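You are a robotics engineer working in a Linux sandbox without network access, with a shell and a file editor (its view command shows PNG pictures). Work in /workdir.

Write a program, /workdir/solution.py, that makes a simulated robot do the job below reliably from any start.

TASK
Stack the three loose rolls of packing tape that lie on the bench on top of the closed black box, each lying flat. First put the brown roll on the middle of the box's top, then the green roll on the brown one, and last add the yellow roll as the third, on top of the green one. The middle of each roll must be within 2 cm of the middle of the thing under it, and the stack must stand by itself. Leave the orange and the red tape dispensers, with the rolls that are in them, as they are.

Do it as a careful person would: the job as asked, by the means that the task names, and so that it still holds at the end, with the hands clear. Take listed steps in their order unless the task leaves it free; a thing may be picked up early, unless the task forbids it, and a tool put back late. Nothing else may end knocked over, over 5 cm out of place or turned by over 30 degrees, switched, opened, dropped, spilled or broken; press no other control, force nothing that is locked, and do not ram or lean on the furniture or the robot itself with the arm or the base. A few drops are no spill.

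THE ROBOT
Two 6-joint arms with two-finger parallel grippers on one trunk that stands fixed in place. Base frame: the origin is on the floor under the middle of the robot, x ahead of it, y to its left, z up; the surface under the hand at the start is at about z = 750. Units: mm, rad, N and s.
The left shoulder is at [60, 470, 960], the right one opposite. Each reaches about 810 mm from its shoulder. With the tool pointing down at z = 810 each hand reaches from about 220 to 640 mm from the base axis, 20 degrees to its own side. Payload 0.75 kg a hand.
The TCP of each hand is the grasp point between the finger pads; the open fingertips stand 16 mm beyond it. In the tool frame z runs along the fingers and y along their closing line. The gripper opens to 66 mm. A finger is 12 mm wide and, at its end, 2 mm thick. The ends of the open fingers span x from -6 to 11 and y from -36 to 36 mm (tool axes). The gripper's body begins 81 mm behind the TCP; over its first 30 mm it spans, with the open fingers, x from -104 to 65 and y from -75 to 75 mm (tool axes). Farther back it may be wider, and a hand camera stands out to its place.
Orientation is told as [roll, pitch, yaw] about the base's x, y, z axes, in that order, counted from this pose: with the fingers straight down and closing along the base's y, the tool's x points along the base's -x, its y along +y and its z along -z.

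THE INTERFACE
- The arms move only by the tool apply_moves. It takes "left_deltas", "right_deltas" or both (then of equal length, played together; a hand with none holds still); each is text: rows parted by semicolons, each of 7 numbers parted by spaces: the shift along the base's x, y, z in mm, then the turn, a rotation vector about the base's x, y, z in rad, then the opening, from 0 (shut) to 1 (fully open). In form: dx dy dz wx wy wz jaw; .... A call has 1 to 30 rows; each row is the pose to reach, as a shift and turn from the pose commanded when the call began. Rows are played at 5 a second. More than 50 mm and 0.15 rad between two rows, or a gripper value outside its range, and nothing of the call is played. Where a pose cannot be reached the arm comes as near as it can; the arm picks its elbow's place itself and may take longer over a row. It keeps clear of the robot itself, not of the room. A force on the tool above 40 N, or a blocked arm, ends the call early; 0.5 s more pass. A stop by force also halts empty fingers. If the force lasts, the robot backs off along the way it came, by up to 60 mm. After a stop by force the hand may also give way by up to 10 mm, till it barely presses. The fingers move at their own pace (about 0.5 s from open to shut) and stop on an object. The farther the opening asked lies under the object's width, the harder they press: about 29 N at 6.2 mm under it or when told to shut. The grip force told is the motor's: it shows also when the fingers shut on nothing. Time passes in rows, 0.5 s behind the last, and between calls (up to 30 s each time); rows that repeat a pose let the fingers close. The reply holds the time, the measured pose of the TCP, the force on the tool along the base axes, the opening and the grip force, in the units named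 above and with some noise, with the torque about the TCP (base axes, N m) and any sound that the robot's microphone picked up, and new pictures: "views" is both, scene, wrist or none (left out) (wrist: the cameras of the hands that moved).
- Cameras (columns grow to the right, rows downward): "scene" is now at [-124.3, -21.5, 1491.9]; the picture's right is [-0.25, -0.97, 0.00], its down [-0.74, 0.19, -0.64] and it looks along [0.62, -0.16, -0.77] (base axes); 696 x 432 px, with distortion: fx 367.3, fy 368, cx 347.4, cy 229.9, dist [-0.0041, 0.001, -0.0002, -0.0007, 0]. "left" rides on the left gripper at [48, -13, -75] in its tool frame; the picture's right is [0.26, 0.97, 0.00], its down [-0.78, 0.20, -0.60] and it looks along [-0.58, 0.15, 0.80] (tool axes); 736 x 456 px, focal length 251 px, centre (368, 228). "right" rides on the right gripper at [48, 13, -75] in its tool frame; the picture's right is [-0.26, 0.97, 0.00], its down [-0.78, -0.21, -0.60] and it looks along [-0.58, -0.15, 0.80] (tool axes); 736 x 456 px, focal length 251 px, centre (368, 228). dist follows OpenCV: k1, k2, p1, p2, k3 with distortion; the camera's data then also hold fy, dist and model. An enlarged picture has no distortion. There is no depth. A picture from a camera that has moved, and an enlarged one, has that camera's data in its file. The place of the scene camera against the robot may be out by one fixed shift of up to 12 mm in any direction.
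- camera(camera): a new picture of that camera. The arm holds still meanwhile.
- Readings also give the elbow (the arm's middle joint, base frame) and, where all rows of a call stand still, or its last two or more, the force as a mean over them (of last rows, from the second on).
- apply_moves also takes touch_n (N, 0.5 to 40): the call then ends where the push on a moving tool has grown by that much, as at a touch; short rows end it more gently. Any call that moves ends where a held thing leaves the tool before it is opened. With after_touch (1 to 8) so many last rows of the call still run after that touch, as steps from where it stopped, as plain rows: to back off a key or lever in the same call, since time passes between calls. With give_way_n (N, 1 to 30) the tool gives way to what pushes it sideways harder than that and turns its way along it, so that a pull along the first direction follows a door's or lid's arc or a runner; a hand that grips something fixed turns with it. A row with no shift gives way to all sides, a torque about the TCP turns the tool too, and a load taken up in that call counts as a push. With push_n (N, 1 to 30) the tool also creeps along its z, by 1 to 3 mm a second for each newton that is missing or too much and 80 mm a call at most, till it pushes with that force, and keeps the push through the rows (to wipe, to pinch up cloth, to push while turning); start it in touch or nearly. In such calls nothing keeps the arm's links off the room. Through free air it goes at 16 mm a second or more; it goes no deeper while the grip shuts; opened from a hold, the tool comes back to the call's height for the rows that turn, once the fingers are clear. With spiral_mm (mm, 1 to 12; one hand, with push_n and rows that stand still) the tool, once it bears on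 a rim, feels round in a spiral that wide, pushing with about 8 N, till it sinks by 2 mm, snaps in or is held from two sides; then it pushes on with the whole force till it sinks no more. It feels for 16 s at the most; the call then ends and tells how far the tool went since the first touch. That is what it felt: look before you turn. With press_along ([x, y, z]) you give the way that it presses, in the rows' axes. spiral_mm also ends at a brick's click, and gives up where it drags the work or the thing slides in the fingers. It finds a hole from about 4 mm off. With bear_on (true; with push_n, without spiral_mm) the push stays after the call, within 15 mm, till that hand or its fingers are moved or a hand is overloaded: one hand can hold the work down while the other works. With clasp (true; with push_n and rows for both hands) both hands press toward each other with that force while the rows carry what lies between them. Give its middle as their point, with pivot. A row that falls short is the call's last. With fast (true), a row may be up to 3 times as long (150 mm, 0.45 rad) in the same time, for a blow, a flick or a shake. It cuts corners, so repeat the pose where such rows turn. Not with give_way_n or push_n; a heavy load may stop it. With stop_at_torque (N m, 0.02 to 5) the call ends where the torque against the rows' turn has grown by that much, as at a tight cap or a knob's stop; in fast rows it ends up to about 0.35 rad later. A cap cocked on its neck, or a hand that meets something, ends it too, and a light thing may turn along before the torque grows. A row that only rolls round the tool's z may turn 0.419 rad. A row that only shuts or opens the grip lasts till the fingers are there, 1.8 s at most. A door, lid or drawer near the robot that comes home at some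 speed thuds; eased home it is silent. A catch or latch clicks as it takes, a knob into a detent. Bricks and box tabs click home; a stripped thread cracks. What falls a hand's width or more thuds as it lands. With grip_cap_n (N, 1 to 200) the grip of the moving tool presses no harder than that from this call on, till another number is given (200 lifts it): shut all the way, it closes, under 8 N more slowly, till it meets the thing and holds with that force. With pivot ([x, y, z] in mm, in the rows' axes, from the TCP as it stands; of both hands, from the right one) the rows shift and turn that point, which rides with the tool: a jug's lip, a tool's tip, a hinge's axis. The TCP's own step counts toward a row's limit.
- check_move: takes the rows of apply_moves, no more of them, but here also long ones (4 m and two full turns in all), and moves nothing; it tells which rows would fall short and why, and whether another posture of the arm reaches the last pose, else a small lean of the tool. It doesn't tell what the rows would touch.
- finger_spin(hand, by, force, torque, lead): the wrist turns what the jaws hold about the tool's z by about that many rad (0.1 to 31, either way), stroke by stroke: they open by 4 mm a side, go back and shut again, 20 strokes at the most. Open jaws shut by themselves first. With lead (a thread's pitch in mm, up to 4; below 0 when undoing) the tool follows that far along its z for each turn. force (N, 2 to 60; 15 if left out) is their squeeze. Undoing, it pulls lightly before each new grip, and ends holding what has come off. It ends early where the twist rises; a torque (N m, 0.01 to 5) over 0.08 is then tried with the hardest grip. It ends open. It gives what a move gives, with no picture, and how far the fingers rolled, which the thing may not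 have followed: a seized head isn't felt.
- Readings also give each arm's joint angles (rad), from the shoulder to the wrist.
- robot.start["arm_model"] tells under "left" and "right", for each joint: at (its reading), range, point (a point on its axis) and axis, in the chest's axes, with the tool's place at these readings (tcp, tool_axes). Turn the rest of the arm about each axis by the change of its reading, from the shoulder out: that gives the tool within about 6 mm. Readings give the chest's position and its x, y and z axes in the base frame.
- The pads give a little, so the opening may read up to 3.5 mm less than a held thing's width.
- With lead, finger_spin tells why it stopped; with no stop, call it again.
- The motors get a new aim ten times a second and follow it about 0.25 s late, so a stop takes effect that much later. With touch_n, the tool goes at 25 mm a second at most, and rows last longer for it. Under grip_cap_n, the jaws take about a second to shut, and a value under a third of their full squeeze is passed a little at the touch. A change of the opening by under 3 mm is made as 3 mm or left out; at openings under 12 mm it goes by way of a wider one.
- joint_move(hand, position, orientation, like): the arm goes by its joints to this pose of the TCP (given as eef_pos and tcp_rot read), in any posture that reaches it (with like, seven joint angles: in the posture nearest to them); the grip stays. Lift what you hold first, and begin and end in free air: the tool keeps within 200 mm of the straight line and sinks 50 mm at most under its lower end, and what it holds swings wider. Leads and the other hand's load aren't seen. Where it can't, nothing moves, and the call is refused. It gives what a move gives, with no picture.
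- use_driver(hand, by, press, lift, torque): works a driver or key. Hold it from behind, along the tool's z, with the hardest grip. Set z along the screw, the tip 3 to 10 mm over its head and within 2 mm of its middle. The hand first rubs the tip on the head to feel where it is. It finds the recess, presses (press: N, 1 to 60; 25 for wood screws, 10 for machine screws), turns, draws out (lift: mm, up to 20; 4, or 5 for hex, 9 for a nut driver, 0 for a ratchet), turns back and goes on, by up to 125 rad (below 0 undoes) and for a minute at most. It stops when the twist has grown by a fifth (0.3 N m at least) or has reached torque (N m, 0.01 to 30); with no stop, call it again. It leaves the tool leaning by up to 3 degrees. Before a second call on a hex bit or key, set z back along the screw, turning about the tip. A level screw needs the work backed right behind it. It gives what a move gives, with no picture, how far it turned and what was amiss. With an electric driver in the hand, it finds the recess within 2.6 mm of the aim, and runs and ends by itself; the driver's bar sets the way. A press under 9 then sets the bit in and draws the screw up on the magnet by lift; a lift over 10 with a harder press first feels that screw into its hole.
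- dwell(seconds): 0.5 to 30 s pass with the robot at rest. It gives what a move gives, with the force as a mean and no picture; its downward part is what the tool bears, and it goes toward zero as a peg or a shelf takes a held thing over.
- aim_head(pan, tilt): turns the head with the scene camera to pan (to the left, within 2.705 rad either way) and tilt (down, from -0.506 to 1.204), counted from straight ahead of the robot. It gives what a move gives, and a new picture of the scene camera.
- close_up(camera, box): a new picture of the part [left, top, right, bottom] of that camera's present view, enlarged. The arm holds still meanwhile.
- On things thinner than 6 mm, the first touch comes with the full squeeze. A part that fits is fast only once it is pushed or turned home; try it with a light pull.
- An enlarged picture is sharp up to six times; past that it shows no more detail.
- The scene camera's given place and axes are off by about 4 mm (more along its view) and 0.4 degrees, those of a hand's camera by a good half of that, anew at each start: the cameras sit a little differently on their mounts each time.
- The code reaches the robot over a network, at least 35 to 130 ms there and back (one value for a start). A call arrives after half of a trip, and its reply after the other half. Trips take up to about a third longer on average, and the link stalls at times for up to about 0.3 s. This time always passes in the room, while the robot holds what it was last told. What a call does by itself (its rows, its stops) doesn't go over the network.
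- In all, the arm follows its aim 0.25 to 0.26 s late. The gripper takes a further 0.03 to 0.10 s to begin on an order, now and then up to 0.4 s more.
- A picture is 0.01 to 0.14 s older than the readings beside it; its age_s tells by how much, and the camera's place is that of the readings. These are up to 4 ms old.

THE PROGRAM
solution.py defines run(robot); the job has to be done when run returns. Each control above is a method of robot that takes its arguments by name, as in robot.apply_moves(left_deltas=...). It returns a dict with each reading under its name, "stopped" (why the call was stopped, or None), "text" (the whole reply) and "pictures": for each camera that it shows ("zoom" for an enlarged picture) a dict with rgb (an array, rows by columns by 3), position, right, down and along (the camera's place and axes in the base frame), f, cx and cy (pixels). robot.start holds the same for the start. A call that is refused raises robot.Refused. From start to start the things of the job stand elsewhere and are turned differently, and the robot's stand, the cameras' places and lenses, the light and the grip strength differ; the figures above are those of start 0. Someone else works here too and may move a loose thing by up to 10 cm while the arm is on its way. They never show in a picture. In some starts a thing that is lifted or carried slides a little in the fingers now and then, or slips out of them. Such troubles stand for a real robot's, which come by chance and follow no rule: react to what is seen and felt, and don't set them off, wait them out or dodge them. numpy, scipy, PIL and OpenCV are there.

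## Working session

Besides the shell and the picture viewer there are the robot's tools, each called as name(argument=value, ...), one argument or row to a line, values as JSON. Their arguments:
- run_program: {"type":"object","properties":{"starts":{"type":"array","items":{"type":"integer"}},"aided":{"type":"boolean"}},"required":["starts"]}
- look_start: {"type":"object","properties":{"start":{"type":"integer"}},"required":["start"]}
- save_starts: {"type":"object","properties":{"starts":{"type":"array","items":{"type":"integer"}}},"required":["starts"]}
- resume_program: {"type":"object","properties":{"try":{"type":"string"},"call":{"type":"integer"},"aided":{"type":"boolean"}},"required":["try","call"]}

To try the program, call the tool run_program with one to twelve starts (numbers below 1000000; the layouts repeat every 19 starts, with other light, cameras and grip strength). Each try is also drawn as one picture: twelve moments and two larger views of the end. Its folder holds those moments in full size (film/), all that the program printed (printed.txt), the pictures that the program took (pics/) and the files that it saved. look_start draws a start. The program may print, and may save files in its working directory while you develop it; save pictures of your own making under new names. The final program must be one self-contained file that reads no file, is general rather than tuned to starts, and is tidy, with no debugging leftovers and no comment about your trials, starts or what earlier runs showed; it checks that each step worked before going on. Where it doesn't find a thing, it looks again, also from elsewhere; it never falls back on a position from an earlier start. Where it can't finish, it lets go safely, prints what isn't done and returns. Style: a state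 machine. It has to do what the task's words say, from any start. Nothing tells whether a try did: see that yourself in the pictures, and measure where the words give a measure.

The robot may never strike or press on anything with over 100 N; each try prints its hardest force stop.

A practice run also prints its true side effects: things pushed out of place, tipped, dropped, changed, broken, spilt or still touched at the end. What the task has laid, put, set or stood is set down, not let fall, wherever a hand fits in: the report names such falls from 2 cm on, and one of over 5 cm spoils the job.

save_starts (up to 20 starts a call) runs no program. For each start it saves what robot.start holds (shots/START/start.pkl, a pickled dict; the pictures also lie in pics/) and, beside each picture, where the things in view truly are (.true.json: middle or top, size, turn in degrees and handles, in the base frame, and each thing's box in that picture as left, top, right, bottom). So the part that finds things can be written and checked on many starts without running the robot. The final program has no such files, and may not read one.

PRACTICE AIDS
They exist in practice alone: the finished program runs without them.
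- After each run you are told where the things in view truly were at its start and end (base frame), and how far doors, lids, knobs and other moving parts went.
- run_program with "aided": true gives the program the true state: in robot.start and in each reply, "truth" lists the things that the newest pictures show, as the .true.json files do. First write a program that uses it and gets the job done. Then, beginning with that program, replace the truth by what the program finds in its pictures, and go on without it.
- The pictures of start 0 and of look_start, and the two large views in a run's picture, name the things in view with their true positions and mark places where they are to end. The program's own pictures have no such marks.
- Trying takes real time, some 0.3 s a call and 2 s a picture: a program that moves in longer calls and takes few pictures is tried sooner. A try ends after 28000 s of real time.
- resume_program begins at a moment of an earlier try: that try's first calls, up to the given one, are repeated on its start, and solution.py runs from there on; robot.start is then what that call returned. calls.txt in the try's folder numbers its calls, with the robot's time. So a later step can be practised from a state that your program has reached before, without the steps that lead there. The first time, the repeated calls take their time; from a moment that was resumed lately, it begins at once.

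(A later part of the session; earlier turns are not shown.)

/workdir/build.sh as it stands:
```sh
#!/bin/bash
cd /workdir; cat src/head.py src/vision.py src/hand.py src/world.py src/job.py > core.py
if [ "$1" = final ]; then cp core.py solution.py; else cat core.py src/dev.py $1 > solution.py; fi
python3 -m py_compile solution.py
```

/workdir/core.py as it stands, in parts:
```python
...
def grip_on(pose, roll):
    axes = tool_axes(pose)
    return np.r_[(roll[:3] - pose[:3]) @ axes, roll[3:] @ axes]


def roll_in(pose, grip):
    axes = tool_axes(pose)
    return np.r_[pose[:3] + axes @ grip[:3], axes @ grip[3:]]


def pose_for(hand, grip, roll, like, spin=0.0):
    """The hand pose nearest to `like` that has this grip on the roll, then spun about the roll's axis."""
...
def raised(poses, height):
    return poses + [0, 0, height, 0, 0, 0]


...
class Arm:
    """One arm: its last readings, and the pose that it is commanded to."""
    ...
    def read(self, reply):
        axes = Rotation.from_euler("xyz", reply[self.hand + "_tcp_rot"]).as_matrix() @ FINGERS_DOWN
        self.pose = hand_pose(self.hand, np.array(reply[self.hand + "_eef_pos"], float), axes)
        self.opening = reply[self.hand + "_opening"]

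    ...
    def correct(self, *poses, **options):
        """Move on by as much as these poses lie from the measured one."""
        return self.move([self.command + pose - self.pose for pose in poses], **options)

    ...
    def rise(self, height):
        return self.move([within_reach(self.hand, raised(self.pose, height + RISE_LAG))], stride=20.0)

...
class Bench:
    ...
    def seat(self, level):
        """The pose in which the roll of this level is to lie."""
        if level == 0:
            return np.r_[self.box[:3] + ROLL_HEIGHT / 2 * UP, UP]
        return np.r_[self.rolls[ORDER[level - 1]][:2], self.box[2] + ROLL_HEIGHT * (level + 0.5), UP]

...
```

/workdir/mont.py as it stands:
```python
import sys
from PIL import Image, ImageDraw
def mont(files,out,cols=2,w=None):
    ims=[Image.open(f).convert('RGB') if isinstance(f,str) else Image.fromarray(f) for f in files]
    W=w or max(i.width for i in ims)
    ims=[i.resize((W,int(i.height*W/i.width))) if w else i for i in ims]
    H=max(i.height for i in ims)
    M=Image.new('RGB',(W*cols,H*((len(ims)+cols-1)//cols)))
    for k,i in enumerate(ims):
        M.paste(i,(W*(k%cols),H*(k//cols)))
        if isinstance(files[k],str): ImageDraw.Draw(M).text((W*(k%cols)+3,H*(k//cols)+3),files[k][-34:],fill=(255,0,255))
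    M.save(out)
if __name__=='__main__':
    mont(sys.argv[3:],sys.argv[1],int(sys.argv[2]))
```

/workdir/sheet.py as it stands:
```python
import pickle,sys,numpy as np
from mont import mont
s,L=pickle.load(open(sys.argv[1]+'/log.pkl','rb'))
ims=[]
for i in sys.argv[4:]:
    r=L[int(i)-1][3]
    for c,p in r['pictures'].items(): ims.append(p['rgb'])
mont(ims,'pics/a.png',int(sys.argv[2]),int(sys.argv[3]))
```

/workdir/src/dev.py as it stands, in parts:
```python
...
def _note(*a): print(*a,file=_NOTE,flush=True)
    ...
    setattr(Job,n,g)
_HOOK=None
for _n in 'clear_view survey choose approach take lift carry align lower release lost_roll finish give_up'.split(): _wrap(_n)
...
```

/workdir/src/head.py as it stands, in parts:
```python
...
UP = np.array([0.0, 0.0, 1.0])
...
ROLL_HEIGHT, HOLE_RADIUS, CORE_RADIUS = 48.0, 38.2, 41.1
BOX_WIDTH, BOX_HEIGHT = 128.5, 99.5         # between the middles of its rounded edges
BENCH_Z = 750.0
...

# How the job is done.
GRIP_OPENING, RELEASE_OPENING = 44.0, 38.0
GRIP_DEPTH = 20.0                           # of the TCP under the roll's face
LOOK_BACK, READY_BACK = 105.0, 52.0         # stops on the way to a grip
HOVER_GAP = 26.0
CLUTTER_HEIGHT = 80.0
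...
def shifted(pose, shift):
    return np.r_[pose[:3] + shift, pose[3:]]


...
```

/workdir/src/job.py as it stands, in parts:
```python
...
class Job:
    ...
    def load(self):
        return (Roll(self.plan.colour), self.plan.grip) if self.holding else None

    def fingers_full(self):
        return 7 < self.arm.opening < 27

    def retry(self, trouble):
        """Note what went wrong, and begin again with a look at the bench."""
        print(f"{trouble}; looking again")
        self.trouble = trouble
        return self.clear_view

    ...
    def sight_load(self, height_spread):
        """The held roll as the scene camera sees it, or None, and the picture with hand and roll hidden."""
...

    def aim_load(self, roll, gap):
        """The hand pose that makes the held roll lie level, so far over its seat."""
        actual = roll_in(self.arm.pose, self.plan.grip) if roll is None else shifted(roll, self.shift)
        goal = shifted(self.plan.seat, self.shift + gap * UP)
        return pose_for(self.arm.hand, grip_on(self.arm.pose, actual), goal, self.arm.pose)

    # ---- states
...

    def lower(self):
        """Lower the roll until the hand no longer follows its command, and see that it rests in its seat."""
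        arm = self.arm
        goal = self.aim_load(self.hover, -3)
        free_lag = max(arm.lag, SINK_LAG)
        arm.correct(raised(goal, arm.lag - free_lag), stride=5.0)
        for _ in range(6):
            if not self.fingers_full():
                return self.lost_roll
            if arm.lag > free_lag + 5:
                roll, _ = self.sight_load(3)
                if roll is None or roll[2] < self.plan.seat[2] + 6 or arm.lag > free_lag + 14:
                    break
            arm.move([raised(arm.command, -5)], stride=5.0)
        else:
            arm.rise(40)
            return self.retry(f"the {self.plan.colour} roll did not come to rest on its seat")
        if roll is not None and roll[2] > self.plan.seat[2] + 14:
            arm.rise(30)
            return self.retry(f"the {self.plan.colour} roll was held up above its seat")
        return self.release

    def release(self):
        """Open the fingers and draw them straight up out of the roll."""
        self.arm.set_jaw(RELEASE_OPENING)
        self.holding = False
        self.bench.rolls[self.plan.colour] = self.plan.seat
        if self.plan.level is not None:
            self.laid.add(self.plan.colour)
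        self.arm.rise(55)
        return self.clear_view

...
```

```bash
cd /workdir && sed -n '/ 59 /,/ 72 move/p' runs/006_start2/notes.txt | cut -c1-170; python3 - <<'E'
import pickle,numpy as np
s,L=pickle.load(open('/workdir/runs/006_start2/log.pkl','rb'))
for i in (63,65,68):
    n,st,k,r=L[i]; print(i+1,n,st,k.get('right_deltas','')[-600:])
E
```

```text
 59 move r t75.7 [ 535. -193.  825.] F [-13.  -8.   1.] o 44.5 
   60 see yellow cam [ 529.  -147.5  769.8] [-0.02  0.02] d1 s0.66   err [-1.   2.5 -4.2] true [ 530. -150.  774.] tilt 0
TAKE
 61 move r t78.1 [ 552. -182.  779.] F [-14.  -8.   5.] o 44.5 
   62 see yellow cam [ 528.2 -147.   769.6] [-0.01  0.03] d1 s0.53   err [-1.8  3.  -4.4] true [ 530. -150.  774.] tilt 0
 63 move r t79.7 [ 554. -182.  780.] F [-8. -4.  4.] o 15.5 
LIFT
 64 move r t80.9 [ 546. -185.  793.] F [ 17.  11. -10.] o 15.0 
   65 see yellow cam [ 522.1 -145.7  782.7] [-0.04  0.02] d6 s0.54   err [-1.9  3.3 -4.3] true [ 524. -149.  787.] tilt 2
CARRY
 66 move r t86.3 [358. -42. 979.] F [10. 14.  2.] o 14.5 
ALIGN
   67 see yellow cam [321.4 -12.9 970.8] [ 0.02 -0.01] d0 s0.55   err [-0.6  0.1 -2.2] true [322. -13. 973.] tilt 3
   68 see yellow scn [311.6  -5.2 987.1] [ 0.03 -0.04] d3 s0.72   err [-10.4   7.8  14.1] true [322. -13. 973.] tilt 3
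   68 see green* scn [315.6  -8.  935.9] [0.01 0.  ] d1 s0.61   err [-11.4   8.   13.9] true [327. -16. 922.] tilt 0
LOWER
 69 move r t89.2 [360. -41. 977.] F [ 6.  8. 15.] o 14.6 
 70 move r t90.3 [361. -41. 976.] F [ 5. 10. 19.] o 14.8 
   71 see yellow scn [314.3  -6.  982.6] [ 0.   -0.01] d2 s0.73   err [-9.7  8.  13.6] true [324. -14. 969.] tilt 0
RELEASE
 72 move r t91.8 [360. -44. 966.] F [-3. -2.  4.] o 37.7 
64 apply_moves lift -2.1804 -1.0247 18.5799 0.0063 0.0071 0.0027 0.0000; -4.3608 -2.0494 37.1597 0.0126 0.0141 0.0054 0.0000; -4.3608 -2.0494 37.1597 0.0126 0.0141 0.0054 0.0000
66 apply_moves carry .0150 0.0532 0.0883 0.0000; -71.0493 44.5554 228.5000 -0.0153 0.0585 0.1270 0.0000; -91.9990 60.6739 228.5000 -0.0153 0.0633 0.1658 0.0000; -112.9488 76.7923 228.5000 -0.0147 0.0676 0.2047 0.0000; -133.8985 92.9108 228.5000 -0.0137 0.0715 0.2436 0.0000; -154.8483 109.0293 228.5000 -0.0123 0.0748 0.2826 0.0000; -175.7980 125.1477 228.5000 -0.0104 0.0777 0.3215 0.0000; -196.7478 141.2662 228.5000 -0.0081 0.0800 0.3605 0.0000; -196.7478 141.2662 201.8039 -0.0081 0.0800 0.3605 0.0000; -196.7478 141.2662 175.1078 -0.0081 0.0800 0.3605 0.0000; -196.7478 141.2662 175.1078 -0.0081 0.0800 0.3605 0.0000
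69 apply_moves lower 0.7990 -0.3660 -4.1858 -0.0060 -0.0058 -0.0002 0.0000; 1.5980 -0.7321 -8.3715 -0.0119 -0.0116 -0.0003 0.0000; 2.3971 -1.0981 -12.5573 -0.0179 -0.0174 -0.0005 0.0000; 3.1961 -1.4642 -16.7430 -0.0239 -0.0232 -0.0006 0.0000; 3.9951 -1.8302 -20.9288 -0.0298 -0.0289 -0.0008 0.0000; 4.7941 -2.1962 -25.1145 -0.0358 -0.0347 -0.0010 0.0000; 4.7941 -2.1962 -25.1145 -0.0358 -0.0347 -0.0010 0.0000
```

```bash
cd /workdir && python3 - <<'E'
p='src/job.py'; s=open(p).read()
a=s.index("    def lower(self):"); b=s.index("    def release(self):")
s=s[:a]+'''    def lower(self):
        """Lower the roll step by step, until it is seen at its seat or the hand bears on it."""
        arm, colour = self.arm, self.plan.colour
        roll = self.hover
        for _ in range(7):
            arm.correct(self.aim_load(roll, -4) if roll is not None else raised(arm.pose, -8), stride=6.0)
            if not self.fingers_full():
                return self.lost_roll
            roll, _ = self.sight_load(5)
            gap = self.load_pose(roll)[2] - self.shift[2] - self.plan.seat[2]
            if gap < 2 and roll is not None or arm.lag > BEARING_LAG:
                if gap < 14:
                    return self.release
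                break
        arm.rise(40)
        return self.retry(f"the {colour} roll did not come to rest on its seat")

'''+s[b:]
s=s.replace('''    def aim_load(self, roll, gap):
        """The hand pose that makes the held roll lie level, so far over its seat."""
        actual = roll_in(self.arm.pose, self.plan.grip) if roll is None else shifted(roll, self.shift)
        goal = shifted(self.plan.seat, self.shift + gap * UP)
        return pose_for(self.arm.hand, grip_on(self.arm.pose, actual), goal, self.arm.pose)
''','''    def load_pose(self, roll):
        """The held roll in the arm's reckoning: as the scene camera saw it, or else by the grip."""
        return roll_in(self.arm.pose, self.plan.grip) if roll is None else shifted(roll, self.shift)

    def aim_load(self, roll, gap):
        """The hand pose that makes the held roll lie level, so far over its seat."""
        goal = shifted(self.plan.seat, self.shift + gap * UP)
        return pose_for(self.arm.hand, grip_on(self.arm.pose, self.load_pose(roll)), goal, self.arm.pose)
''')
open(p,'w').write(s)
p='src/head.py'; s=open(p).read()
s=s.replace("HOVER_GAP = 26.0","HOVER_GAP = 32.0")
s=s.replace("BOX_WIDTH, BOX_HEIGHT = 128.5, 99.5 ","BOX_WIDTH, BOX_HEIGHT = 127.9, 99.2 ")
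s=s.replace("\n# How the job is done.","BEARING_LAG = 15.0                          # further behind than this, the hand bears on something\n\n# How the job is done.")
open(p,'w').write(s)
p='src/dev.py'; s=open(p).read()
s=s.replace("_HOOK=None","""_move=Arm.move
def _mv(self,*a,**k):
    r=_move(self,*a,**k); _note('      lag %.0f'%self.lag); return r
Arm.move=_mv
_HOOK=None""")
open(p,'w').write(s)
E
./build.sh
```

```text
(no output)
```

run_program(
  starts=[40,41,42,43,44,45,46,47,48,49],
)

```text
start 40: the program ran to its end; ended at 97 s after 72 calls; force stops 0; side effects: none; picture: runs/007_start40/film.png
truly, at the start (base frame, mm): tape roll middle [340.0, 190.0, 774.0], turned -90.0 degrees; tape box middle [319.0, -17.0, 800.0], turned -72.0 degrees; tape roll middle [330.0, -180.0, 774.0], turned -90.0 degrees; tape roll middle [530.0, -150.0, 774.0], turned -90.0 degrees; tape dispenser middle [374.0, -348.0, 783.0], turned -100.0 degrees; tape dispenser middle [651.0, -331.0, 783.0], turned 9.0 degrees; green tape roll middle [344.0, -319.0, 784.0], turned to -0.0 degrees (shut 0.0, open 360.0); anti-slip strip pack middle [242.0, -365.0, 757.0], turned -88.0 degrees; used tape strip middle [642.0, 146.0, 768.0], its own corners [[663.0, 21.0, 750.0], [658.0, 272.0, 791.0], [620.0, 271.0, 777.0], [625.0, 20.0, 750.0]], 100% lying open
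truly, at the end (base frame, mm): tape roll middle [321.0, -19.0, 874.0], turned -65.0 degrees; tape box middle [319.0, -17.0, 800.0], turned -72.0 degrees; tape roll middle [323.0, -19.0, 922.0], turned -96.0 degrees; tape roll middle [324.0, -19.0, 970.0], turned -91.0 degrees; tape dispenser middle [374.0, -348.0, 783.0], turned -100.0 degrees; tape dispenser middle [651.0, -331.0, 783.0], turned 9.0 degrees; green tape roll middle [344.0, -319.0, 784.0], turned to -0.0 degrees (shut 0.0, open 360.0); shoe box middle [412.0, -557.0, 790.0], turned -90.0 degrees; anti-slip strip pack middle [242.0, -365.0, 757.0], turned -88.0 degrees; stretch film roll middle [475.0, -569.0, 776.0], turned -120.0 degrees; yellow tape roll middle [633.0, -367.0, 784.0], turned to -0.0 degrees (shut 0.0, open 360.0)
truly, parts that move: green tape roll turns from 0 (shut) to 360 (open) degrees: -0 at the start, -0 to -0 on the way, -0 at the end; yellow tape roll turns from 0 (shut) to 360 (open) degrees: -0 at the start, -0 to -0 on the way, -0 at the end; tare key slides from 0 (shut) to 3 (open) mm: -0 at the start, -0 to -0 on the way, -0 at the end; scale power key slides from 0 (shut) to 3 (open) mm: -0 at the start, -0 to -0 on the way, -0 at the end
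taking the brown roll with the left hand
taking the green roll with the right hand
taking the yellow roll with the right hand
done; off the middle by brown 4 mm, green 1 mm, yellow 1 mm

start 41: the program ran to its end; ended at 102 s after 84 calls; force stops 0; side effects: none; picture: runs/007_start41/film.png
truly, at the start (base frame, mm): tape roll middle [390.0, 140.0, 774.0], turned -90.0 degrees; tape box middle [355.0, -65.0, 800.0], turned -137.0 degrees; tape roll middle [380.0, -230.0, 774.0], turned -90.0 degrees; tape roll middle [580.0, -200.0, 774.0], turned -90.0 degrees; tape dispenser middle [478.0, -413.0, 783.0], turned -4.0 degrees; tape dispenser middle [744.0, -512.0, 783.0], turned -26.0 degrees; green tape roll middle [452.0, -445.0, 784.0], turned to -0.0 degrees (shut 0.0, open 360.0); anti-slip strip pack middle [292.0, -415.0, 757.0], turned -89.0 degrees; shoe box middle [462.0, -607.0, 790.0], turned -90.0 degrees; used tape strip middle [693.0, 96.0, 768.0], its own corners [[713.0, -29.0, 750.0], [708.0, 222.0, 791.0], [670.0, 221.0, 777.0], [675.0, -30.0, 750.0]], 100% lying open; stretch film roll middle [525.0, -619.0, 776.0], turned -120.0 degrees
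truly, at the end (base frame, mm): tape roll middle [361.0, -70.0, 874.0], turned -71.0 degrees; tape box middle [355.0, -66.0, 800.0], turned -137.0 degrees; tape roll middle [361.0, -69.0, 922.0], turned -75.0 degrees; tape roll middle [363.0, -73.0, 970.0], turned -46.0 degrees; tape dispenser middle [478.0, -413.0, 783.0], turned -4.0 degrees; tape dispenser middle [744.0, -512.0, 783.0], turned -26.0 degrees; anti-slip strip pack middle [292.0, -415.0, 757.0], turned -89.0 degrees; green tape roll middle [452.0, -445.0, 784.0], turned to -0.0 degrees (shut 0.0, open 360.0); shoe box middle [462.0, -607.0, 790.0], turned -90.0 degrees; stretch film roll middle [525.0, -619.0, 776.0], turned -120.0 degrees
truly, parts that move: green tape roll turns from 0 (shut) to 360 (open) degrees: -0 at the start, -0 to -0 on the way, -0 at the end; yellow tape roll turns from 0 (shut) to 360 (open) degrees: -0 at the start, -0 to -0 on the way, -0 at the end; tare key slides from 0 (shut) to 3 (open) mm: -0 at the start, -0 to -0 on the way, -0 at the end; scale power key slides from 0 (shut) to 3 (open) mm: -0 at the start, -0 to -0 on the way, -0 at the end; printer power key slides from 0 (shut) to 3 (open) mm: -0 at the start, -0 to -0 on the way, -0 at the end
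taking the brown roll with the left hand
taking the green roll with the right hand
taking the yellow roll with the right hand
done; off the middle by brown 5 mm, green 2 mm, yellow 3 mm

start 42: the program ran to its end; ended at 196 s after 162 calls; force stops 1, the hardest at 40 N; side effects: none; picture: runs/007_start42/film.png
truly, at the start (base frame, mm): tape roll middle [340.0, 190.0, 774.0], turned -90.0 degrees; tape box middle [346.0, -18.0, 800.0], turned -165.0 degrees; tape roll middle [330.0, -180.0, 774.0], turned -90.0 degrees; tape roll middle [530.0, -150.0, 774.0], turned -90.0 degrees; tape dispenser middle [365.0, -369.0, 783.0], turned -90.0 degrees; tape dispenser middle [678.0, -418.0, 783.0], turned 92.0 degrees; green tape roll middle [330.0, -346.0, 784.0], turned to -0.0 degrees (shut 0.0, open 360.0); anti-slip strip pack middle [242.0, -365.0, 757.0], turned -89.0 degrees
truly, at the end (base frame, mm): tape roll middle [346.0, -18.0, 874.0], turned -47.0 degrees; tape box middle [346.0, -18.0, 800.0], turned -165.0 degrees; tape roll middle [347.0, -18.0, 922.0], turned -117.0 degrees; tape roll middle [347.0, -18.0, 970.0], turned -90.0 degrees; tape dispenser middle [365.0, -369.0, 783.0], turned -90.0 degrees; tape dispenser middle [678.0, -418.0, 783.0], turned 92.0 degrees; green tape roll middle [330.0, -346.0, 784.0], turned to -0.0 degrees (shut 0.0, open 360.0); shoe box middle [412.0, -557.0, 790.0], turned -90.0 degrees; anti-slip strip pack middle [242.0, -365.0, 757.0], turned -89.0 degrees; stretch film roll middle [475.0, -569.0, 776.0], turned -120.0 degrees
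truly, parts that move: green tape roll turns from 0 (shut) to 360 (open) degrees: -0 at the start, -0 to -0 on the way, -0 at the end; yellow tape roll turns from 0 (shut) to 360 (open) degrees: -0 at the start, -0 to -0 on the way, -0 at the end; scale power key slides from 0 (shut) to 3 (open) mm: -0 at the start, -0 to -0 on the way, -0 at the end; tare key slides from 0 (shut) to 3 (open) mm: -0 at the start, -0 to -0 on the way, -0 at the end; printer power key slides from 0 (shut) to 3 (open) mm: -0 at the start, -0 to -0 on the way, -0 at the end
taking the brown roll with the left hand
taking the green roll with the right hand
taking the green roll with the left hand
taking the brown roll with the left hand
taking the green roll with the left hand
taking the yellow roll with the right hand
done; off the middle by brown 1 mm, green 2 mm, yellow 1 mm

start 43: the program ran to its end; ended at 102 s after 80 calls; force stops 0; side effects: none; picture: runs/007_start43/film.png
truly, at the start (base frame, mm): tape roll middle [340.0, 140.0, 774.0], turned -90.0 degrees; tape box middle [297.0, -76.0, 800.0], turned 161.0 degrees; tape roll middle [330.0, -230.0, 774.0], turned -90.0 degrees; tape roll middle [530.0, -200.0, 774.0], turned -90.0 degrees; tape dispenser middle [383.0, -415.0, 783.0], turned -96.0 degrees; tape dispenser middle [699.0, -453.0, 783.0], turned -16.0 degrees; green tape roll middle [351.0, -388.0, 784.0], turned to -0.0 degrees (shut 0.0, open 360.0); anti-slip strip pack middle [242.0, -415.0, 757.0], turned -88.0 degrees; used tape strip middle [642.0, 96.0, 768.0], its own corners [[663.0, -29.0, 750.0], [658.0, 222.0, 791.0], [620.0, 221.0, 777.0], [625.0, -30.0, 750.0]], 100% lying open; yellow tape roll middle [668.0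, -478.0, 784.0], turned to -0.0 degrees (shut 0.0, open 360.0); shoe box middle [412.0, -607.0, 790.0], turned -90.0 degrees; stretch film roll middle [475.0, -619.0, 776.0], turned -120.0 degrees
truly, at the end (base frame, mm): tape roll middle [300.0, -80.0, 874.0], turned -58.0 degrees; tape box middle [297.0, -76.0, 800.0], turned 161.0 degrees; tape roll middle [301.0, -80.0, 922.0], turned -60.0 degrees; tape roll middle [299.0, -80.0, 970.0], turned -58.0 degrees; tape dispenser middle [383.0, -415.0, 783.0], turned -96.0 degrees; tape dispenser middle [699.0, -453.0, 783.0], turned -16.0 degrees; green tape roll middle [351.0, -388.0, 784.0], turned to -0.0 degrees (shut 0.0, open 360.0); anti-slip strip pack middle [242.0, -415.0, 757.0], turned -88.0 degrees; shoe box middle [412.0, -607.0, 790.0], turned -90.0 degrees; stretch film roll middle [475.0, -619.0, 776.0], turned -120.0 degrees
truly, parts that move: green tape roll turns from 0 (shut) to 360 (open) degrees: -0 at the start, -0 to -0 on the way, -0 at the end; yellow tape roll turns from 0 (shut) to 360 (open) degrees: -0 at the start, -0 to -0 on the way, -0 at the end; tare key slides from 0 (shut) to 3 (open) mm: -0 at the start, -0 to -0 on the way, -0 at the end; scale power key slides from 0 (shut) to 3 (open) mm: -0 at the start, -0 to -0 on the way, -0 at the end
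taking the brown roll with the left hand
taking the green roll with the right hand
taking the yellow roll with the right hand
done; off the middle by brown 6 mm, green 1 mm, yellow 1 mm

start 44: the program ran to its end; ended at 96 s after 70 calls; force stops 0; side effects: none; picture: runs/007_start44/film.png
truly, at the start (base frame, mm): tape roll middle [340.0, 190.0, 774.0], turned -90.0 degrees; tape box middle [318.0, -19.0, 800.0], turned -93.0 degrees; tape roll middle [330.0, -180.0, 774.0], turned -90.0 degrees; tape roll middle [530.0, -150.0, 774.0], turned -90.0 degrees; tape dispenser middle [368.0, -339.0, 783.0], turned 4.0 degrees; tape dispenser middle [671.0, -430.0, 783.0], turned -69.0 degrees; green tape roll middle [347.0, -375.0, 784.0], turned to -0.0 degrees (shut 0.0, open 360.0); anti-slip strip pack middle [242.0, -365.0, 757.0], turned -89.0 degrees; used tape strip middle [643.0, 146.0, 768.0], its own corners [[663.0, 21.0, 750.0], [658.0, 272.0, 791.0], [620.0, 271.0, 777.0], [625.0, 20.0, 750.0]], 100% lying open; yellow tape roll middle [632.0, -420.0, 784.0], turned to -0.0 degrees (shut 0.0, open 360.0); shoe box middle [412.0, -557.0, 790.0], turned -90.0 degrees
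truly, at the end (base frame, mm): tape roll middle [318.0, -20.0, 874.0], turned -72.0 degrees; tape box middle [318.0, -19.0, 800.0], turned -93.0 degrees; tape roll middle [319.0, -19.0, 922.0], turned -48.0 degrees; tape roll middle [320.0, -19.0, 970.0], turned -85.0 degrees; tape dispenser middle [368.0, -339.0, 783.0], turned 4.0 degrees; tape dispenser middle [671.0, -430.0, 783.0], turned -69.0 degrees; green tape roll middle [347.0, -375.0, 784.0], turned to -0.0 degrees (shut 0.0, open 360.0); shoe box middle [412.0, -557.0, 790.0], turned -90.0 degrees; anti-slip strip pack middle [242.0, -365.0, 757.0], turned -89.0 degrees; stretch film roll middle [475.0, -569.0, 776.0], turned -120.0 degrees; yellow tape roll middle [632.0, -420.0, 784.0], turned to -0.0 degrees (shut 0.0, open 360.0)
truly, parts that move: green tape roll turns from 0 (shut) to 360 (open) degrees: -0 at the start, -0 to -0 on the way, -0 at the end; yellow tape roll turns from 0 (shut) to 360 (open) degrees: -0 at the start, -0 to -0 on the way, -0 at the end; tare key slides from 0 (shut) to 3 (open) mm: -0 at the start, -0 to -0 on the way, -0 at the end; printer power key slides from 0 (shut) to 3 (open) mm: -0 at the start, -0 to -0 on the way, -0 at the end; scale power key slides from 0 (shut) to 3 (open) mm: -0 at the start, -0 to -0 on the way, -0 at the end
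taking the brown roll with the left hand
taking the green roll with the right hand
taking the yellow roll with the right hand
done; off the middle by brown 1 mm, green 1 mm, yellow 1 mm

start 45: the program ran to its end; ended at 95 s after 72 calls; force stops 0; side effects: none; picture: runs/007_start45/film.png
truly, at the start (base frame, mm): tape roll middle [340.0, 190.0, 774.0], turned -90.0 degrees; tape box middle [320.0, -24.0, 800.0], turned -19.0 degrees; tape roll middle [330.0, -180.0, 774.0], turned -90.0 degrees; tape roll middle [530.0, -150.0, 774.0], turned -90.0 degrees; tape dispenser middle [365.0, -369.0, 783.0], turned -90.0 degrees; tape dispenser middle [703.0, -424.0, 783.0], turned -171.0 degrees; green tape roll middle [330.0, -346.0, 784.0], turned to -0.0 degrees (shut 0.0, open 360.0); anti-slip strip pack middle [242.0, -365.0, 757.0], turned -89.0 degrees; used tape strip middle [643.0, 146.0, 768.0], its own corners [[663.0, 21.0, 750.0], [658.0, 272.0, 791.0], [620.0, 271.0, 777.0], [625.0, 20.0, 750.0]], 100% lying open; shoe box middle [412.0, -557.0, 790.0], turned -90.0 degrees
truly, at the end (base frame, mm): tape roll middle [319.0, -24.0, 874.0], turned -82.0 degrees; tape box middle [320.0, -24.0, 800.0], turned -19.0 degrees; tape roll middle [320.0, -24.0, 922.0], turned -111.0 degrees; tape roll middle [320.0, -23.0, 970.0], turned -85.0 degrees; tape dispenser middle [365.0, -369.0, 783.0], turned -90.0 degrees; tape dispenser middle [703.0, -424.0, 783.0], turned -171.0 degrees; green tape roll middle [330.0, -346.0, 784.0], turned to -0.0 degrees (shut 0.0, open 360.0); shoe box middle [412.0, -557.0, 790.0], turned -90.0 degrees; anti-slip strip pack middle [242.0, -365.0, 757.0], turned -89.0 degrees; stretch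 film roll middle [475.0, -569.0, 776.0], turned -120.0 degrees
truly, parts that move: green tape roll turns from 0 (shut) to 360 (open) degrees: -0 at the start, -0 to -0 on the way, -0 at the end; yellow tape roll turns from 0 (shut) to 360 (open) degrees: -0 at the start, -0 to -0 on the way, -0 at the end; tare key slides from 0 (shut) to 3 (open) mm: -0 at the start, -0 to -0 on the way, -0 at the end; scale power key slides from 0 (shut) to 3 (open) mm: -0 at the start, -0 to -0 on the way, -0 at the end; printer power key slides from 0 (shut) to 3 (open) mm: -0 at the start, -0 to -0 on the way, -0 at the end
taking the brown roll with the left hand
taking the green roll with the right hand
taking the yellow roll with the right hand
done; off the middle by brown 1 mm, green 2 mm, yellow 1 mm

start 46: the program ran to its end; ended at 99 s after 82 calls; force stops 0; side effects: none; picture: runs/007_start46/film.png
truly, at the start (base frame, mm): tape roll middle [340.0, 90.0, 774.0], turned -90.0 degrees; tape box middle [345.0, -119.0, 800.0], turned -128.0 degrees; tape roll middle [330.0, -280.0, 774.0], turned -90.0 degrees; tape roll middle [530.0, -250.0, 774.0], turned -90.0 degrees; tape dispenser middle [365.0, -469.0, 783.0], turned -90.0 degrees; tape dispenser middle [673.0, -513.0, 783.0], turned 16.0 degrees; green tape roll middle [330.0, -446.0, 784.0], turned to -0.0 degrees (shut 0.0, open 360.0); anti-slip strip pack middle [242.0, -465.0, 757.0], turned -88.0 degrees; used tape strip middle [642.0, 46.0, 768.0], its own corners [[663.0, -79.0, 750.0], [658.0, 172.0, 791.0], [620.0, 171.0, 777.0], [625.0, -80.0, 750.0]], 100% lying open; shoe box middle [412.0, -657.0, 790.0], turned -90.0 degrees; stretch film roll middle [475.0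, -669.0, 776.0], turned -120.0 degrees; yellow tape roll middle [660.0, -551.0, 784.0], turned to -0.0 degrees (shut 0.0, open 360.0)
truly, at the end (base frame, mm): tape roll middle [352.0, -118.0, 874.0], turned -91.0 degrees; tape box middle [344.0, -119.0, 800.0], turned -128.0 degrees; tape roll middle [356.0, -116.0, 922.0], turned -81.0 degrees; tape roll middle [358.0, -115.0, 970.0], turned -70.0 degrees; tape dispenser middle [365.0, -469.0, 783.0], turned -90.0 degrees; tape dispenser middle [673.0, -513.0, 783.0], turned 16.0 degrees; green tape roll middle [330.0, -446.0, 784.0], turned to -0.0 degrees (shut 0.0, open 360.0); anti-slip strip pack middle [242.0, -465.0, 757.0], turned -88.0 degrees; shoe box middle [412.0, -657.0, 790.0], turned -90.0 degrees; stretch film roll middle [475.0, -669.0, 776.0], turned -120.0 degrees
truly, parts that move: green tape roll turns from 0 (shut) to 360 (open) degrees: -0 at the start, -0 to -0 on the way, -0 at the end; yellow tape roll turns from 0 (shut) to 360 (open) degrees: -0 at the start, -0 to -0 on the way, -0 at the end; scale power key slides from 0 (shut) to 3 (open) mm: -0 at the start, -0 to -0 on the way, -0 at the end; printer power key slides from 0 (shut) to 3 (open) mm: -0 at the start, -0 to -0 on the way, -0 at the end; tare key slides from 0 (shut) to 3 (open) mm: -0 at the start, -0 to -0 on the way, -0 at the end
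taking the brown roll with the right hand
taking the green roll with the right hand
taking the yellow roll with the right hand
done; off the middle by brown 7 mm, green 4 mm, yellow 3 mm

start 47: the program ran to its end; ended at 100 s after 84 calls; force stops 0; side effects: none; picture: runs/007_start47/film.png
truly, at the start (base frame, mm): tape roll middle [340.0, 90.0, 774.0], turned -90.0 degrees; tape box middle [342.0, -119.0, 800.0], turned -54.0 degrees; tape roll middle [330.0, -280.0, 774.0], turned -90.0 degrees; tape roll middle [530.0, -250.0, 774.0], turned -90.0 degrees; tape dispenser middle [372.0, -476.0, 783.0], turned -80.0 degrees; tape dispenser middle [668.0, -420.0, 783.0], turned 54.0 degrees; green tape roll middle [334.0, -459.0, 784.0], turned to -0.0 degrees (shut 0.0, open 360.0); anti-slip strip pack middle [242.0, -465.0, 757.0], turned -89.0 degrees; used tape strip middle [643.0, 46.0, 768.0], its own corners [[663.0, -79.0, 750.0], [658.0, 172.0, 791.0], [620.0, 171.0, 777.0], [625.0, -80.0, 750.0]], 100% lying open; shoe box middle [412.0, -657.0, 790.0], turned -90.0 degrees; yellow tape roll middle [680.0, -458.0, 784.0], turned to -0.0 degrees (shut 0.0, open 360.0); stretch film roll middle [475.0, -669.0, 776.0], turned -120.0 degrees
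truly, at the end (base frame, mm): tape roll middle [344.0, -119.0, 874.0], turned -102.0 degrees; tape box middle [342.0, -119.0, 800.0], turned -54.0 degrees; tape roll middle [344.0, -120.0, 922.0], turned -79.0 degrees; tape roll middle [345.0, -120.0, 970.0], turned -41.0 degrees; tape dispenser middle [372.0, -476.0, 783.0], turned -80.0 degrees; tape dispenser middle [668.0, -420.0, 783.0], turned 54.0 degrees; green tape roll middle [334.0, -459.0, 784.0], turned to -0.0 degrees (shut 0.0, open 360.0); anti-slip strip pack middle [242.0, -465.0, 757.0], turned -89.0 degrees; shoe box middle [412.0, -657.0, 790.0], turned -90.0 degrees; stretch film roll middle [475.0, -669.0, 776.0], turned -120.0 degrees
truly, parts that move: green tape roll turns from 0 (shut) to 360 (open) degrees: -0 at the start, -0 to -0 on the way, -0 at the end; yellow tape roll turns from 0 (shut) to 360 (open) degrees: -0 at the start, -0 to -0 on the way, -0 at the end; tare key slides from 0 (shut) to 3 (open) mm: -0 at the start, -0 to -0 on the way, -0 at the end; scale power key slides from 0 (shut) to 3 (open) mm: -0 at the start, -0 to -0 on the way, -0 at the end
taking the brown roll with the right hand
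taking the green roll with the right hand
taking the yellow roll with the right hand
done; off the middle by brown 2 mm, green 1 mm, yellow 1 mm

start 48: the program ran to its end; ended at 95 s after 70 calls; force stops 0; side effects: none; picture: runs/007_start48/film.png
truly, at the start (base frame, mm): tape roll middle [390.0, 140.0, 774.0], turned -90.0 degrees; tape box middle [369.0, -79.0, 800.0], turned -175.0 degrees; tape roll middle [380.0, -230.0, 774.0], turned -90.0 degrees; tape roll middle [580.0, -200.0, 774.0], turned -90.0 degrees; tape dispenser middle [403.0, -417.0, 783.0], turned 3.0 degrees; tape dispenser middle [724.0, -585.0, 783.0], turned -142.0 degrees; green tape roll middle [381.0, -452.0, 784.0], turned to -0.0 degrees (shut 0.0, open 360.0); anti-slip strip pack middle [292.0, -415.0, 757.0], turned -89.0 degrees; used tape strip middle [693.0, 96.0, 768.0], its own corners [[713.0, -29.0, 750.0], [708.0, 222.0, 791.0], [670.0, 221.0, 777.0], [675.0, -30.0, 750.0]], 100% lying open
truly, at the end (base frame, mm): tape roll middle [373.0, -78.0, 874.0], turned -53.0 degrees; tape box middle [369.0, -79.0, 800.0], turned -175.0 degrees; tape roll middle [372.0, -77.0, 922.0], turned -92.0 degrees; tape roll middle [372.0, -77.0, 970.0], turned -69.0 degrees; tape dispenser middle [403.0, -417.0, 783.0], turned 3.0 degrees; tape dispenser middle [724.0, -585.0, 783.0], turned -142.0 degrees; green tape roll middle [381.0, -452.0, 784.0], turned to -0.0 degrees (shut 0.0, open 360.0); anti-slip strip pack middle [292.0, -415.0, 757.0], turned -89.0 degrees; shoe box middle [462.0, -607.0, 790.0], turned -90.0 degrees; stretch film roll middle [525.0, -619.0, 776.0], turned -120.0 degrees
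truly, parts that move: green tape roll turns from 0 (shut) to 360 (open) degrees: -0 at the start, -0 to -0 on the way, -0 at the end; yellow tape roll turns from 0 (shut) to 360 (open) degrees: -0 at the start, -0 to -0 on the way, -0 at the end; tare key slides from 0 (shut) to 3 (open) mm: -0 at the start, -0 to -0 on the way, -0 at the end; scale power key slides from 0 (shut) to 3 (open) mm: -0 at the start, -0 to -0 on the way, -0 at the end; printer power key slides from 0 (shut) to 3 (open) mm: -0 at the start, -0 to -0 on the way, -0 at the end
taking the brown roll with the left hand
taking the green roll with the right hand
taking the yellow roll with the right hand
done; off the middle by brown 2 mm, green 2 mm, yellow 2 mm

start 49: the program ran to its end; ended at 96 s after 76 calls; force stops 0; side effects: none; picture: runs/007_start49/film.png
truly, at the start (base frame, mm): tape roll middle [340.0, 240.0, 774.0], turned -90.0 degrees; tape box middle [334.0, 28.0, 800.0], turned -70.0 degrees; tape roll middle [330.0, -130.0, 774.0], turned -90.0 degrees; tape roll middle [530.0, -100.0, 774.0], turned -90.0 degrees; tape dispenser middle [383.0, -303.0, 783.0], turned 2.0 degrees; tape dispenser middle [643.0, -295.0, 783.0], turned 35.0 degrees; green tape roll middle [361.0, -338.0, 784.0], turned to -0.0 degrees (shut 0.0, open 360.0); anti-slip strip pack middle [242.0, -315.0, 757.0], turned -88.0 degrees; yellow tape roll middle [642.0, -335.0, 784.0], turned to -0.0 degrees (shut 0.0, open 360.0)
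truly, at the end (base frame, mm): tape roll middle [334.0, 29.0, 874.0], turned -102.0 degrees; tape box middle [334.0, 28.0, 800.0], turned -70.0 degrees; tape roll middle [335.0, 30.0, 922.0], turned -132.0 degrees; tape roll middle [334.0, 30.0, 970.0], turned -53.0 degrees; tape dispenser middle [383.0, -303.0, 783.0], turned 2.0 degrees; tape dispenser middle [643.0, -295.0, 783.0], turned 35.0 degrees; shoe box middle [412.0, -507.0, 790.0], turned -90.0 degrees; green tape roll middle [361.0, -338.0, 784.0], turned to -0.0 degrees (shut 0.0, open 360.0); stretch film roll middle [475.0, -519.0, 776.0], turned -120.0 degrees; anti-slip strip pack middle [242.0, -315.0, 757.0], turned -88.0 degrees; left long flap of the shipping carton middle [500.0, -833.0, 910.0], turned to 104.0 degrees (shut 0.0, open 170.0)
truly, parts that move: green tape roll turns from 0 (shut) to 360 (open) degrees: -0 at the start, -0 to -0 on the way, -0 at the end; yellow tape roll turns from 0 (shut) to 360 (open) degrees: -0 at the start, -0 to -0 on the way, -0 at the end; left long flap of the shipping carton turns from 0 (shut) to 170 (open) degrees: 104 at the start, 104 to 104 on the way, 104 at the end; tare key slides from 0 (shut) to 3 (open) mm: -0 at the start, -0 to -0 on the way, -0 at the end; scale power key slides from 0 (shut) to 3 (open) mm: -0 at the start, -0 to -0 on the way, -0 at the end; printer power key slides from 0 (shut) to 3 (open) mm: -0 at the start, -0 to -0 on the way, -0 at the end
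taking the brown roll with the left hand
taking the green roll with the right hand
taking the yellow roll with the right hand
done; off the middle by brown 1 mm, green 2 mm, yellow 1 mm
```

```bash
cd /workdir && sed -n '1,175p' runs/007_start42/notes.txt | cut -c1-200 | awk '/^      lag/{printf " %s",$0; next}{printf "\n%s",$0}' | sed 's/  */ /g' | sed -n '28,125p'
```

```text
ALIGN
 21 see brown cam [340. -8.5 898.8] [0.01 0. ] d1 s0.56 
 22 see brown scn [333.2 -9.6 904.8] [0.08 0.1 ] d7 s0.73 
 22 see black scn [339.6 -14.4 849.8] [0.26] d1 s0.76 
 23 move l t29.3 [374. 21. 888.] F [-12. 21. -2.] o 12.0 lag -1
 24 see brown scn [336.5 -10.7 875.9] [ 0.02 -0.01] d3 s0.77 
LOWER
 25 move l t30.9 [377. 17. 886.] F [-7. 14. 2.] o 12.0 lag 3
 26 see brown scn [340. -14.5 873.6] [ 0. -0.] d1 s0.76 
RELEASE
 27 move l t32.5 [378. 16. 885.] F [-3. 6. 4.] o 37.9 lag 2
 28 move l t34.1 [374. 19. 928.] F [-1. 2. -9.] o 37.9 lag -24
CLEAR_VIEW
 29 move l t38.1 [ 301. 401. 1056.] F [12. -5. 7.] o 37.9 lag 3
SURVEY
 31 see black scn [338.8 -14.4 851.3] [0.26] d2 s0.64 
 31 see yellow scn [342.2 -91.6 970.8] [ 0.07 -0.03] d7 s0.20 LOW 
 31 see brown scn [340.8 -14.9 872.5] [ 0.01 -0. ] d4 s0.84 
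 32 see green scn [ 324.5 -176.1 771.8] [ 0.01 -0. ] d4 s0.72 
 33 see yellow scn [ 525. -146.6 770.7] [ 0. -0.] d10 s0.75 
CHOOSE
APPROACH right cost 1.9 grip [ 3.42 45.75 4.34 -0.21 0. -0.98] pick [ 365.34 -196.92 776.47 0.18 -0.1 1.05]
 34 move r t44.1 [ 355. -217. 880.] F [4. 2. 7.] o 43.9 lag 8
 35 see green cam [ 328.8 -179.6 777.8] [ 0.01 -0.02] d8 s0.68 
 36 move r t45.9 [ 364. -211. 832.] F [0. 1. 5.] o 43.9 lag 7
 37 see green cam [ 330. -181.7 777.2] [ 0.01 -0.02] d2 s0.62 
TAKE
 38 move r t48.4 [ 367. -206. 778.] F [-10. -8. 6.] o 43.9 lag 4
 39 see green cam [ 330.9 -183.1 776.7] [-0. -0.02] d2 s0.58 
 40 move r t50.1 [ 368. -205. 778.] F [-9. -8. 5.] o 13.9 lag 4
LIFT
 41 move r t51.5 [ 360. -211. 805.] F [ 0. 2. -12.] o 13.9 lag -10
 42 see green cam [ 319. -193.2 806.2] [ 0.05 -0.03] d5 s0.57 
CARRY
 43 move r t55.5 [376. -50. 959.] F [4. 3. 6.] o 13.9 lag 4
ALIGN
 44 see green cam [342.9 -19.6 957.2] [ 0.01 -0. ] d1 s0.59 
 45 see green scn [338.6 -13.7 953.6] [-0.01 0.01] d2 s0.71 
 45 see brown* scn [340.5 -14.6 872.7] [ 0.01 -0. ] d0 s0.70 
LOWER
 46 move r t58.7 [377. -51. 924.] F [-2. -5. -3.] o 14.4 stopped in row 7 (right hand): the force on the tool passed its limit at 40 N (the readings are from after the lag 0
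 47 see green scn [339.3 -15.4 925.3] [0.02 0.01] d6 s0.71 
 48 move r t60.4 [379. -49. 922.] F [6. 8. 4.] o 14.4 lag 3
 49 see green scn [340.4 -13.4 923.1] [ 0.01 -0.01] d1 s0.71 
RELEASE
 50 move r t62.0 [379. -50. 922.] F [3. 2. 1.] o 38.4 lag 3
 51 move r t63.5 [380. -49. 974.] F [ -1. -1. -10.] o 38.4 lag -15
CLEAR_VIEW
 52 move r t67.8 [ 302. -457. 1062.] F [12. 1. 6.] o 38.4 lag 9
SURVEY
 54 see black scn [338.8 -14.3 851.2] [0.26] d0 s0.59 
 54 see green scn [340.9 -13.2 920.8] [ 0.01 -0. ] d3 s0.85 
 54 see brown* scn [359.9 -6.5 873. ] [ 0. -0.] d20 s0.55 
 55 see yellow scn [ 525. -146.6 770.7] [ 0. -0.] d9 s0.75 
CHOOSE
APPROACH left cost 3.6 grip [ 4.54 -45.75 5.06 -0.37 0. -0.93] pick [365.86 25.23 927.03 -0.19 -0.32 -0.52]
 56 move l t73.5 [ 334. 47. 1022.] F [ 3. -2. 8.] o 43.9 lag 4
 57 see green cam [356.6 -7.7 918.8] [-0.08 -0.09] d17 s0.73 
 58 move l t75.3 [358. 38. 972.] F [-9. 17. -2.] o 43.9 lag -2
 59 see green cam [351.7 -12.7 919.2] [-0.08 -0.09] d7 s0.62 
 60 move l t76.7 [354. 30. 979.] F [-3. 7. -2.] o 43.9 lag -7
 61 see green cam [353.1 -13. 920.6] [-0.08 -0.09] d2 s0.65 
TAKE
 62 move l t79.3 [375. 21. 942.] F [ 0. -2. 5.] o 43.9 lag 3
 63 see green cam [349. -14.7 918.9] [-0.08 -0.09] d5 s0.55 
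 64 move l t81.2 [374. 23. 930.] F [ 2. -3. 5.] o 43.9 lag 3
 65 see green cam [345.3 -15.8 920.6] [-0.06 -0.06] d4 s0.52 
 66 move l t82.8 [374. 23. 929.] F [-5. 4. 14.] o 17.0 lag 1
LIFT
 67 move l t84.0 [370. 26. 944.] F [-4. 6. -8.] o 16.8 lag -22
 68 see green cam [343.4 -9.7 933.9] [-0.05 -0.12] d3 s0.52 
CARRY
 69 move l t88.5 [538. 87. 805.] F [ 5. -4. 3.] o 16.8 lag -0
ALIGN
 70 see green cam [525.6 42.9 800.8] [0.01 0. ] d1 s0.50 
 71 see green scn [523.6 49.6 802.9] [0.05 0.11] d12 s0.62 
 72 move l t90.5 [532. 80. 786.] F [-20. 21. 2.] o 16.8 lag -7
 73 see green scn [515. 44. 778.3] [ 0.03 -0.01] d3 s0.43 
 74 move l t92.0 [536. 77. 792.] F [-17. 19. 2.] o 16.8 lag -8
 75 see green scn [518.3 41.3 783.9] [ 0.01 -0.01] d1 s0.54 
LOWER
 76 move l t93.9 [540. 73. 784.] F [-1. 1. 3.] o 16.8 lag -4
 77 see green scn [521.1 37.6 778.5] [-0.02 -0. ] d2 s0.45 
 78 move l t95.4 [539. 72. 782.] F [-1. 0. 6.] o 16.8 lag 0
 79 see green scn [520.8 36.3 776.3] [-0.01 0.02] d0 s0.41 
RELEASE
 80 move l t97.0 [539. 72. 781.] F [-5. 4. 4.] o 37.7 lag -0
 81 move l t98.6 [531. 79. 817.] F [-2. 2. -9.] o 37.7 lag -32
CLEAR_VIEW
 82 move l t103.0 [ 302. 400. 1053.] F [13. -5. 7.] o 37.7 lag 0
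SURVEY
 84 see black scn [338.7 -14.3 851.5] [0.26] d1 s0.64 
 84 see brown scn [360.1 -6.3 872.6] [ 0.01 -0. ] d4 s0.84 
 85 see green scn [520.8 38.9 773.1] [ 0.01 -0. ] d0 s0.57 
 86 see yellow scn [ 525. -146.6 770.7] [ 0. -0.] d9 s0.75 
CHOOSE
APPROACH left cost 5.8 grip [ 4.54 -44.75 5.06 -0.37 0. -0.93] pick [395.97 20.62 878.75 -0.29 -0.24 -0.87]
 87 move l t109.1 [373. 53. 974.] F [ 1. -3. 7.] o 43.7 lag 4
```

View /workdir/runs/007_start42/film.png

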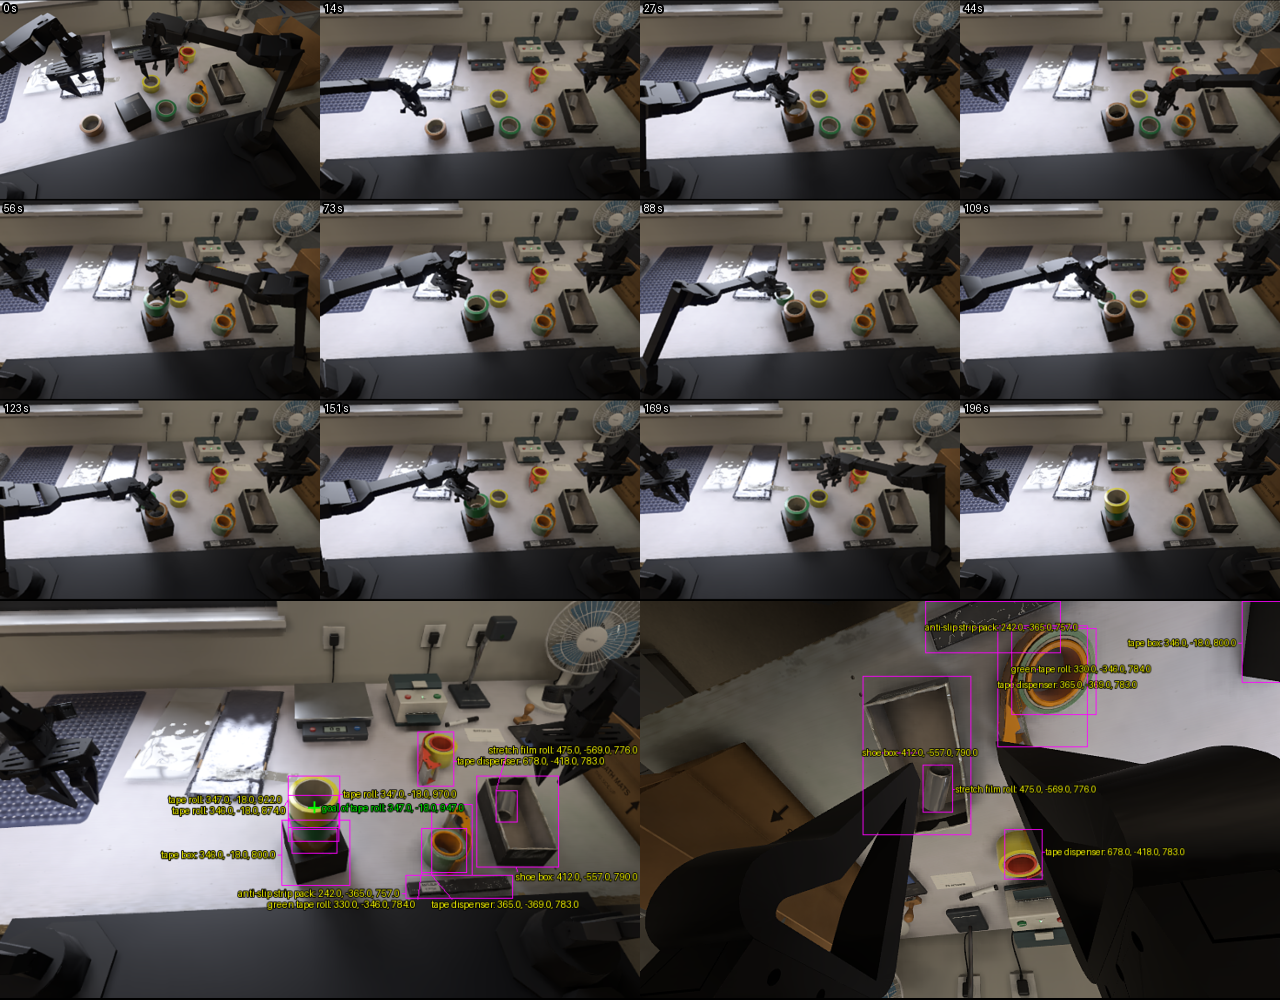

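```bash
cd /workdir && python3 - <<'E'
import pickle,numpy as np
s,L=pickle.load(open('/workdir/runs/007_start42/log.pkl','rb'))
n,st,k,r=L[45]; print(k); print(r['text'][:1500])
E
python3 sheet.py runs/007_start42 2 640 44 45 47 49
```

```text
{'right_deltas': '0.3792 -0.2033 -5.8197 0.0024 0.0009 0.0000 0.0000; 0.7585 -0.4067 -11.6394 0.0047 0.0017 0.0000 0.0000; 1.1377 -0.6100 -17.4592 0.0071 0.0026 0.0000 0.0000; 1.5170 -0.8133 -23.2789 0.0094 0.0035 0.0000 0.0000; 1.8962 -1.0167 -29.0986 0.0118 0.0043 0.0000 0.0000; 2.2755 -1.2200 -34.9183 0.0141 0.0052 0.0001 0.0000; 2.2755 -1.2200 -34.9183 0.0141 0.0052 0.0001 0.0000'}
time_s: 58.7
left_eef_pos: [300.4, 401.4, 1055.6]
left_tcp_rot: [-0.007, 0.012, 0.0]
left_ft_force: [-2.7, 2.6, -1.7]
left_torque: [-0.1, -0.12, 0.02]
left_opening: 37.9
left_grasp_force: 0.1
left_joint angles: [0.269, -0.354, 0.0, 1.946, 0.01, 1.559, 0.269]
left_elbow: [14.2, 483.1, 1262.0]
right_eef_pos: [377.0, -51.4, 924.4]
right_tcp_rot: [0.017, -0.192, 0.702]
right_ft_force: [-2.1, -4.9, -3.1]
right_torque: [0.26, -0.18, 0.0]
right_opening: 14.4
right_grasp_force: 32.8
right_joint angles: [0.932, 0.503, 0.0, 1.316, -0.028, 1.133, 0.237]
right_elbow: [177.1, -311.8, 1193.9]
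right joints allow a turn about the tool's z of: [2.793, -3.142]
chest position: [0.1, -0.1, 959.7]
chest axes: [[1.0, 0.0, 0.0], [0.0, 1.0, 0.0], [0.0, 0.0, 1.0]]
head pan, tilt: [-0.049, 0.88]
stops so far: 1, the hardest at 40 N
stopped in row 7 (right hand): the force on the tool passed its limit at 40 N (the readings are from after the stop); the commanded pose is now the measured one
```

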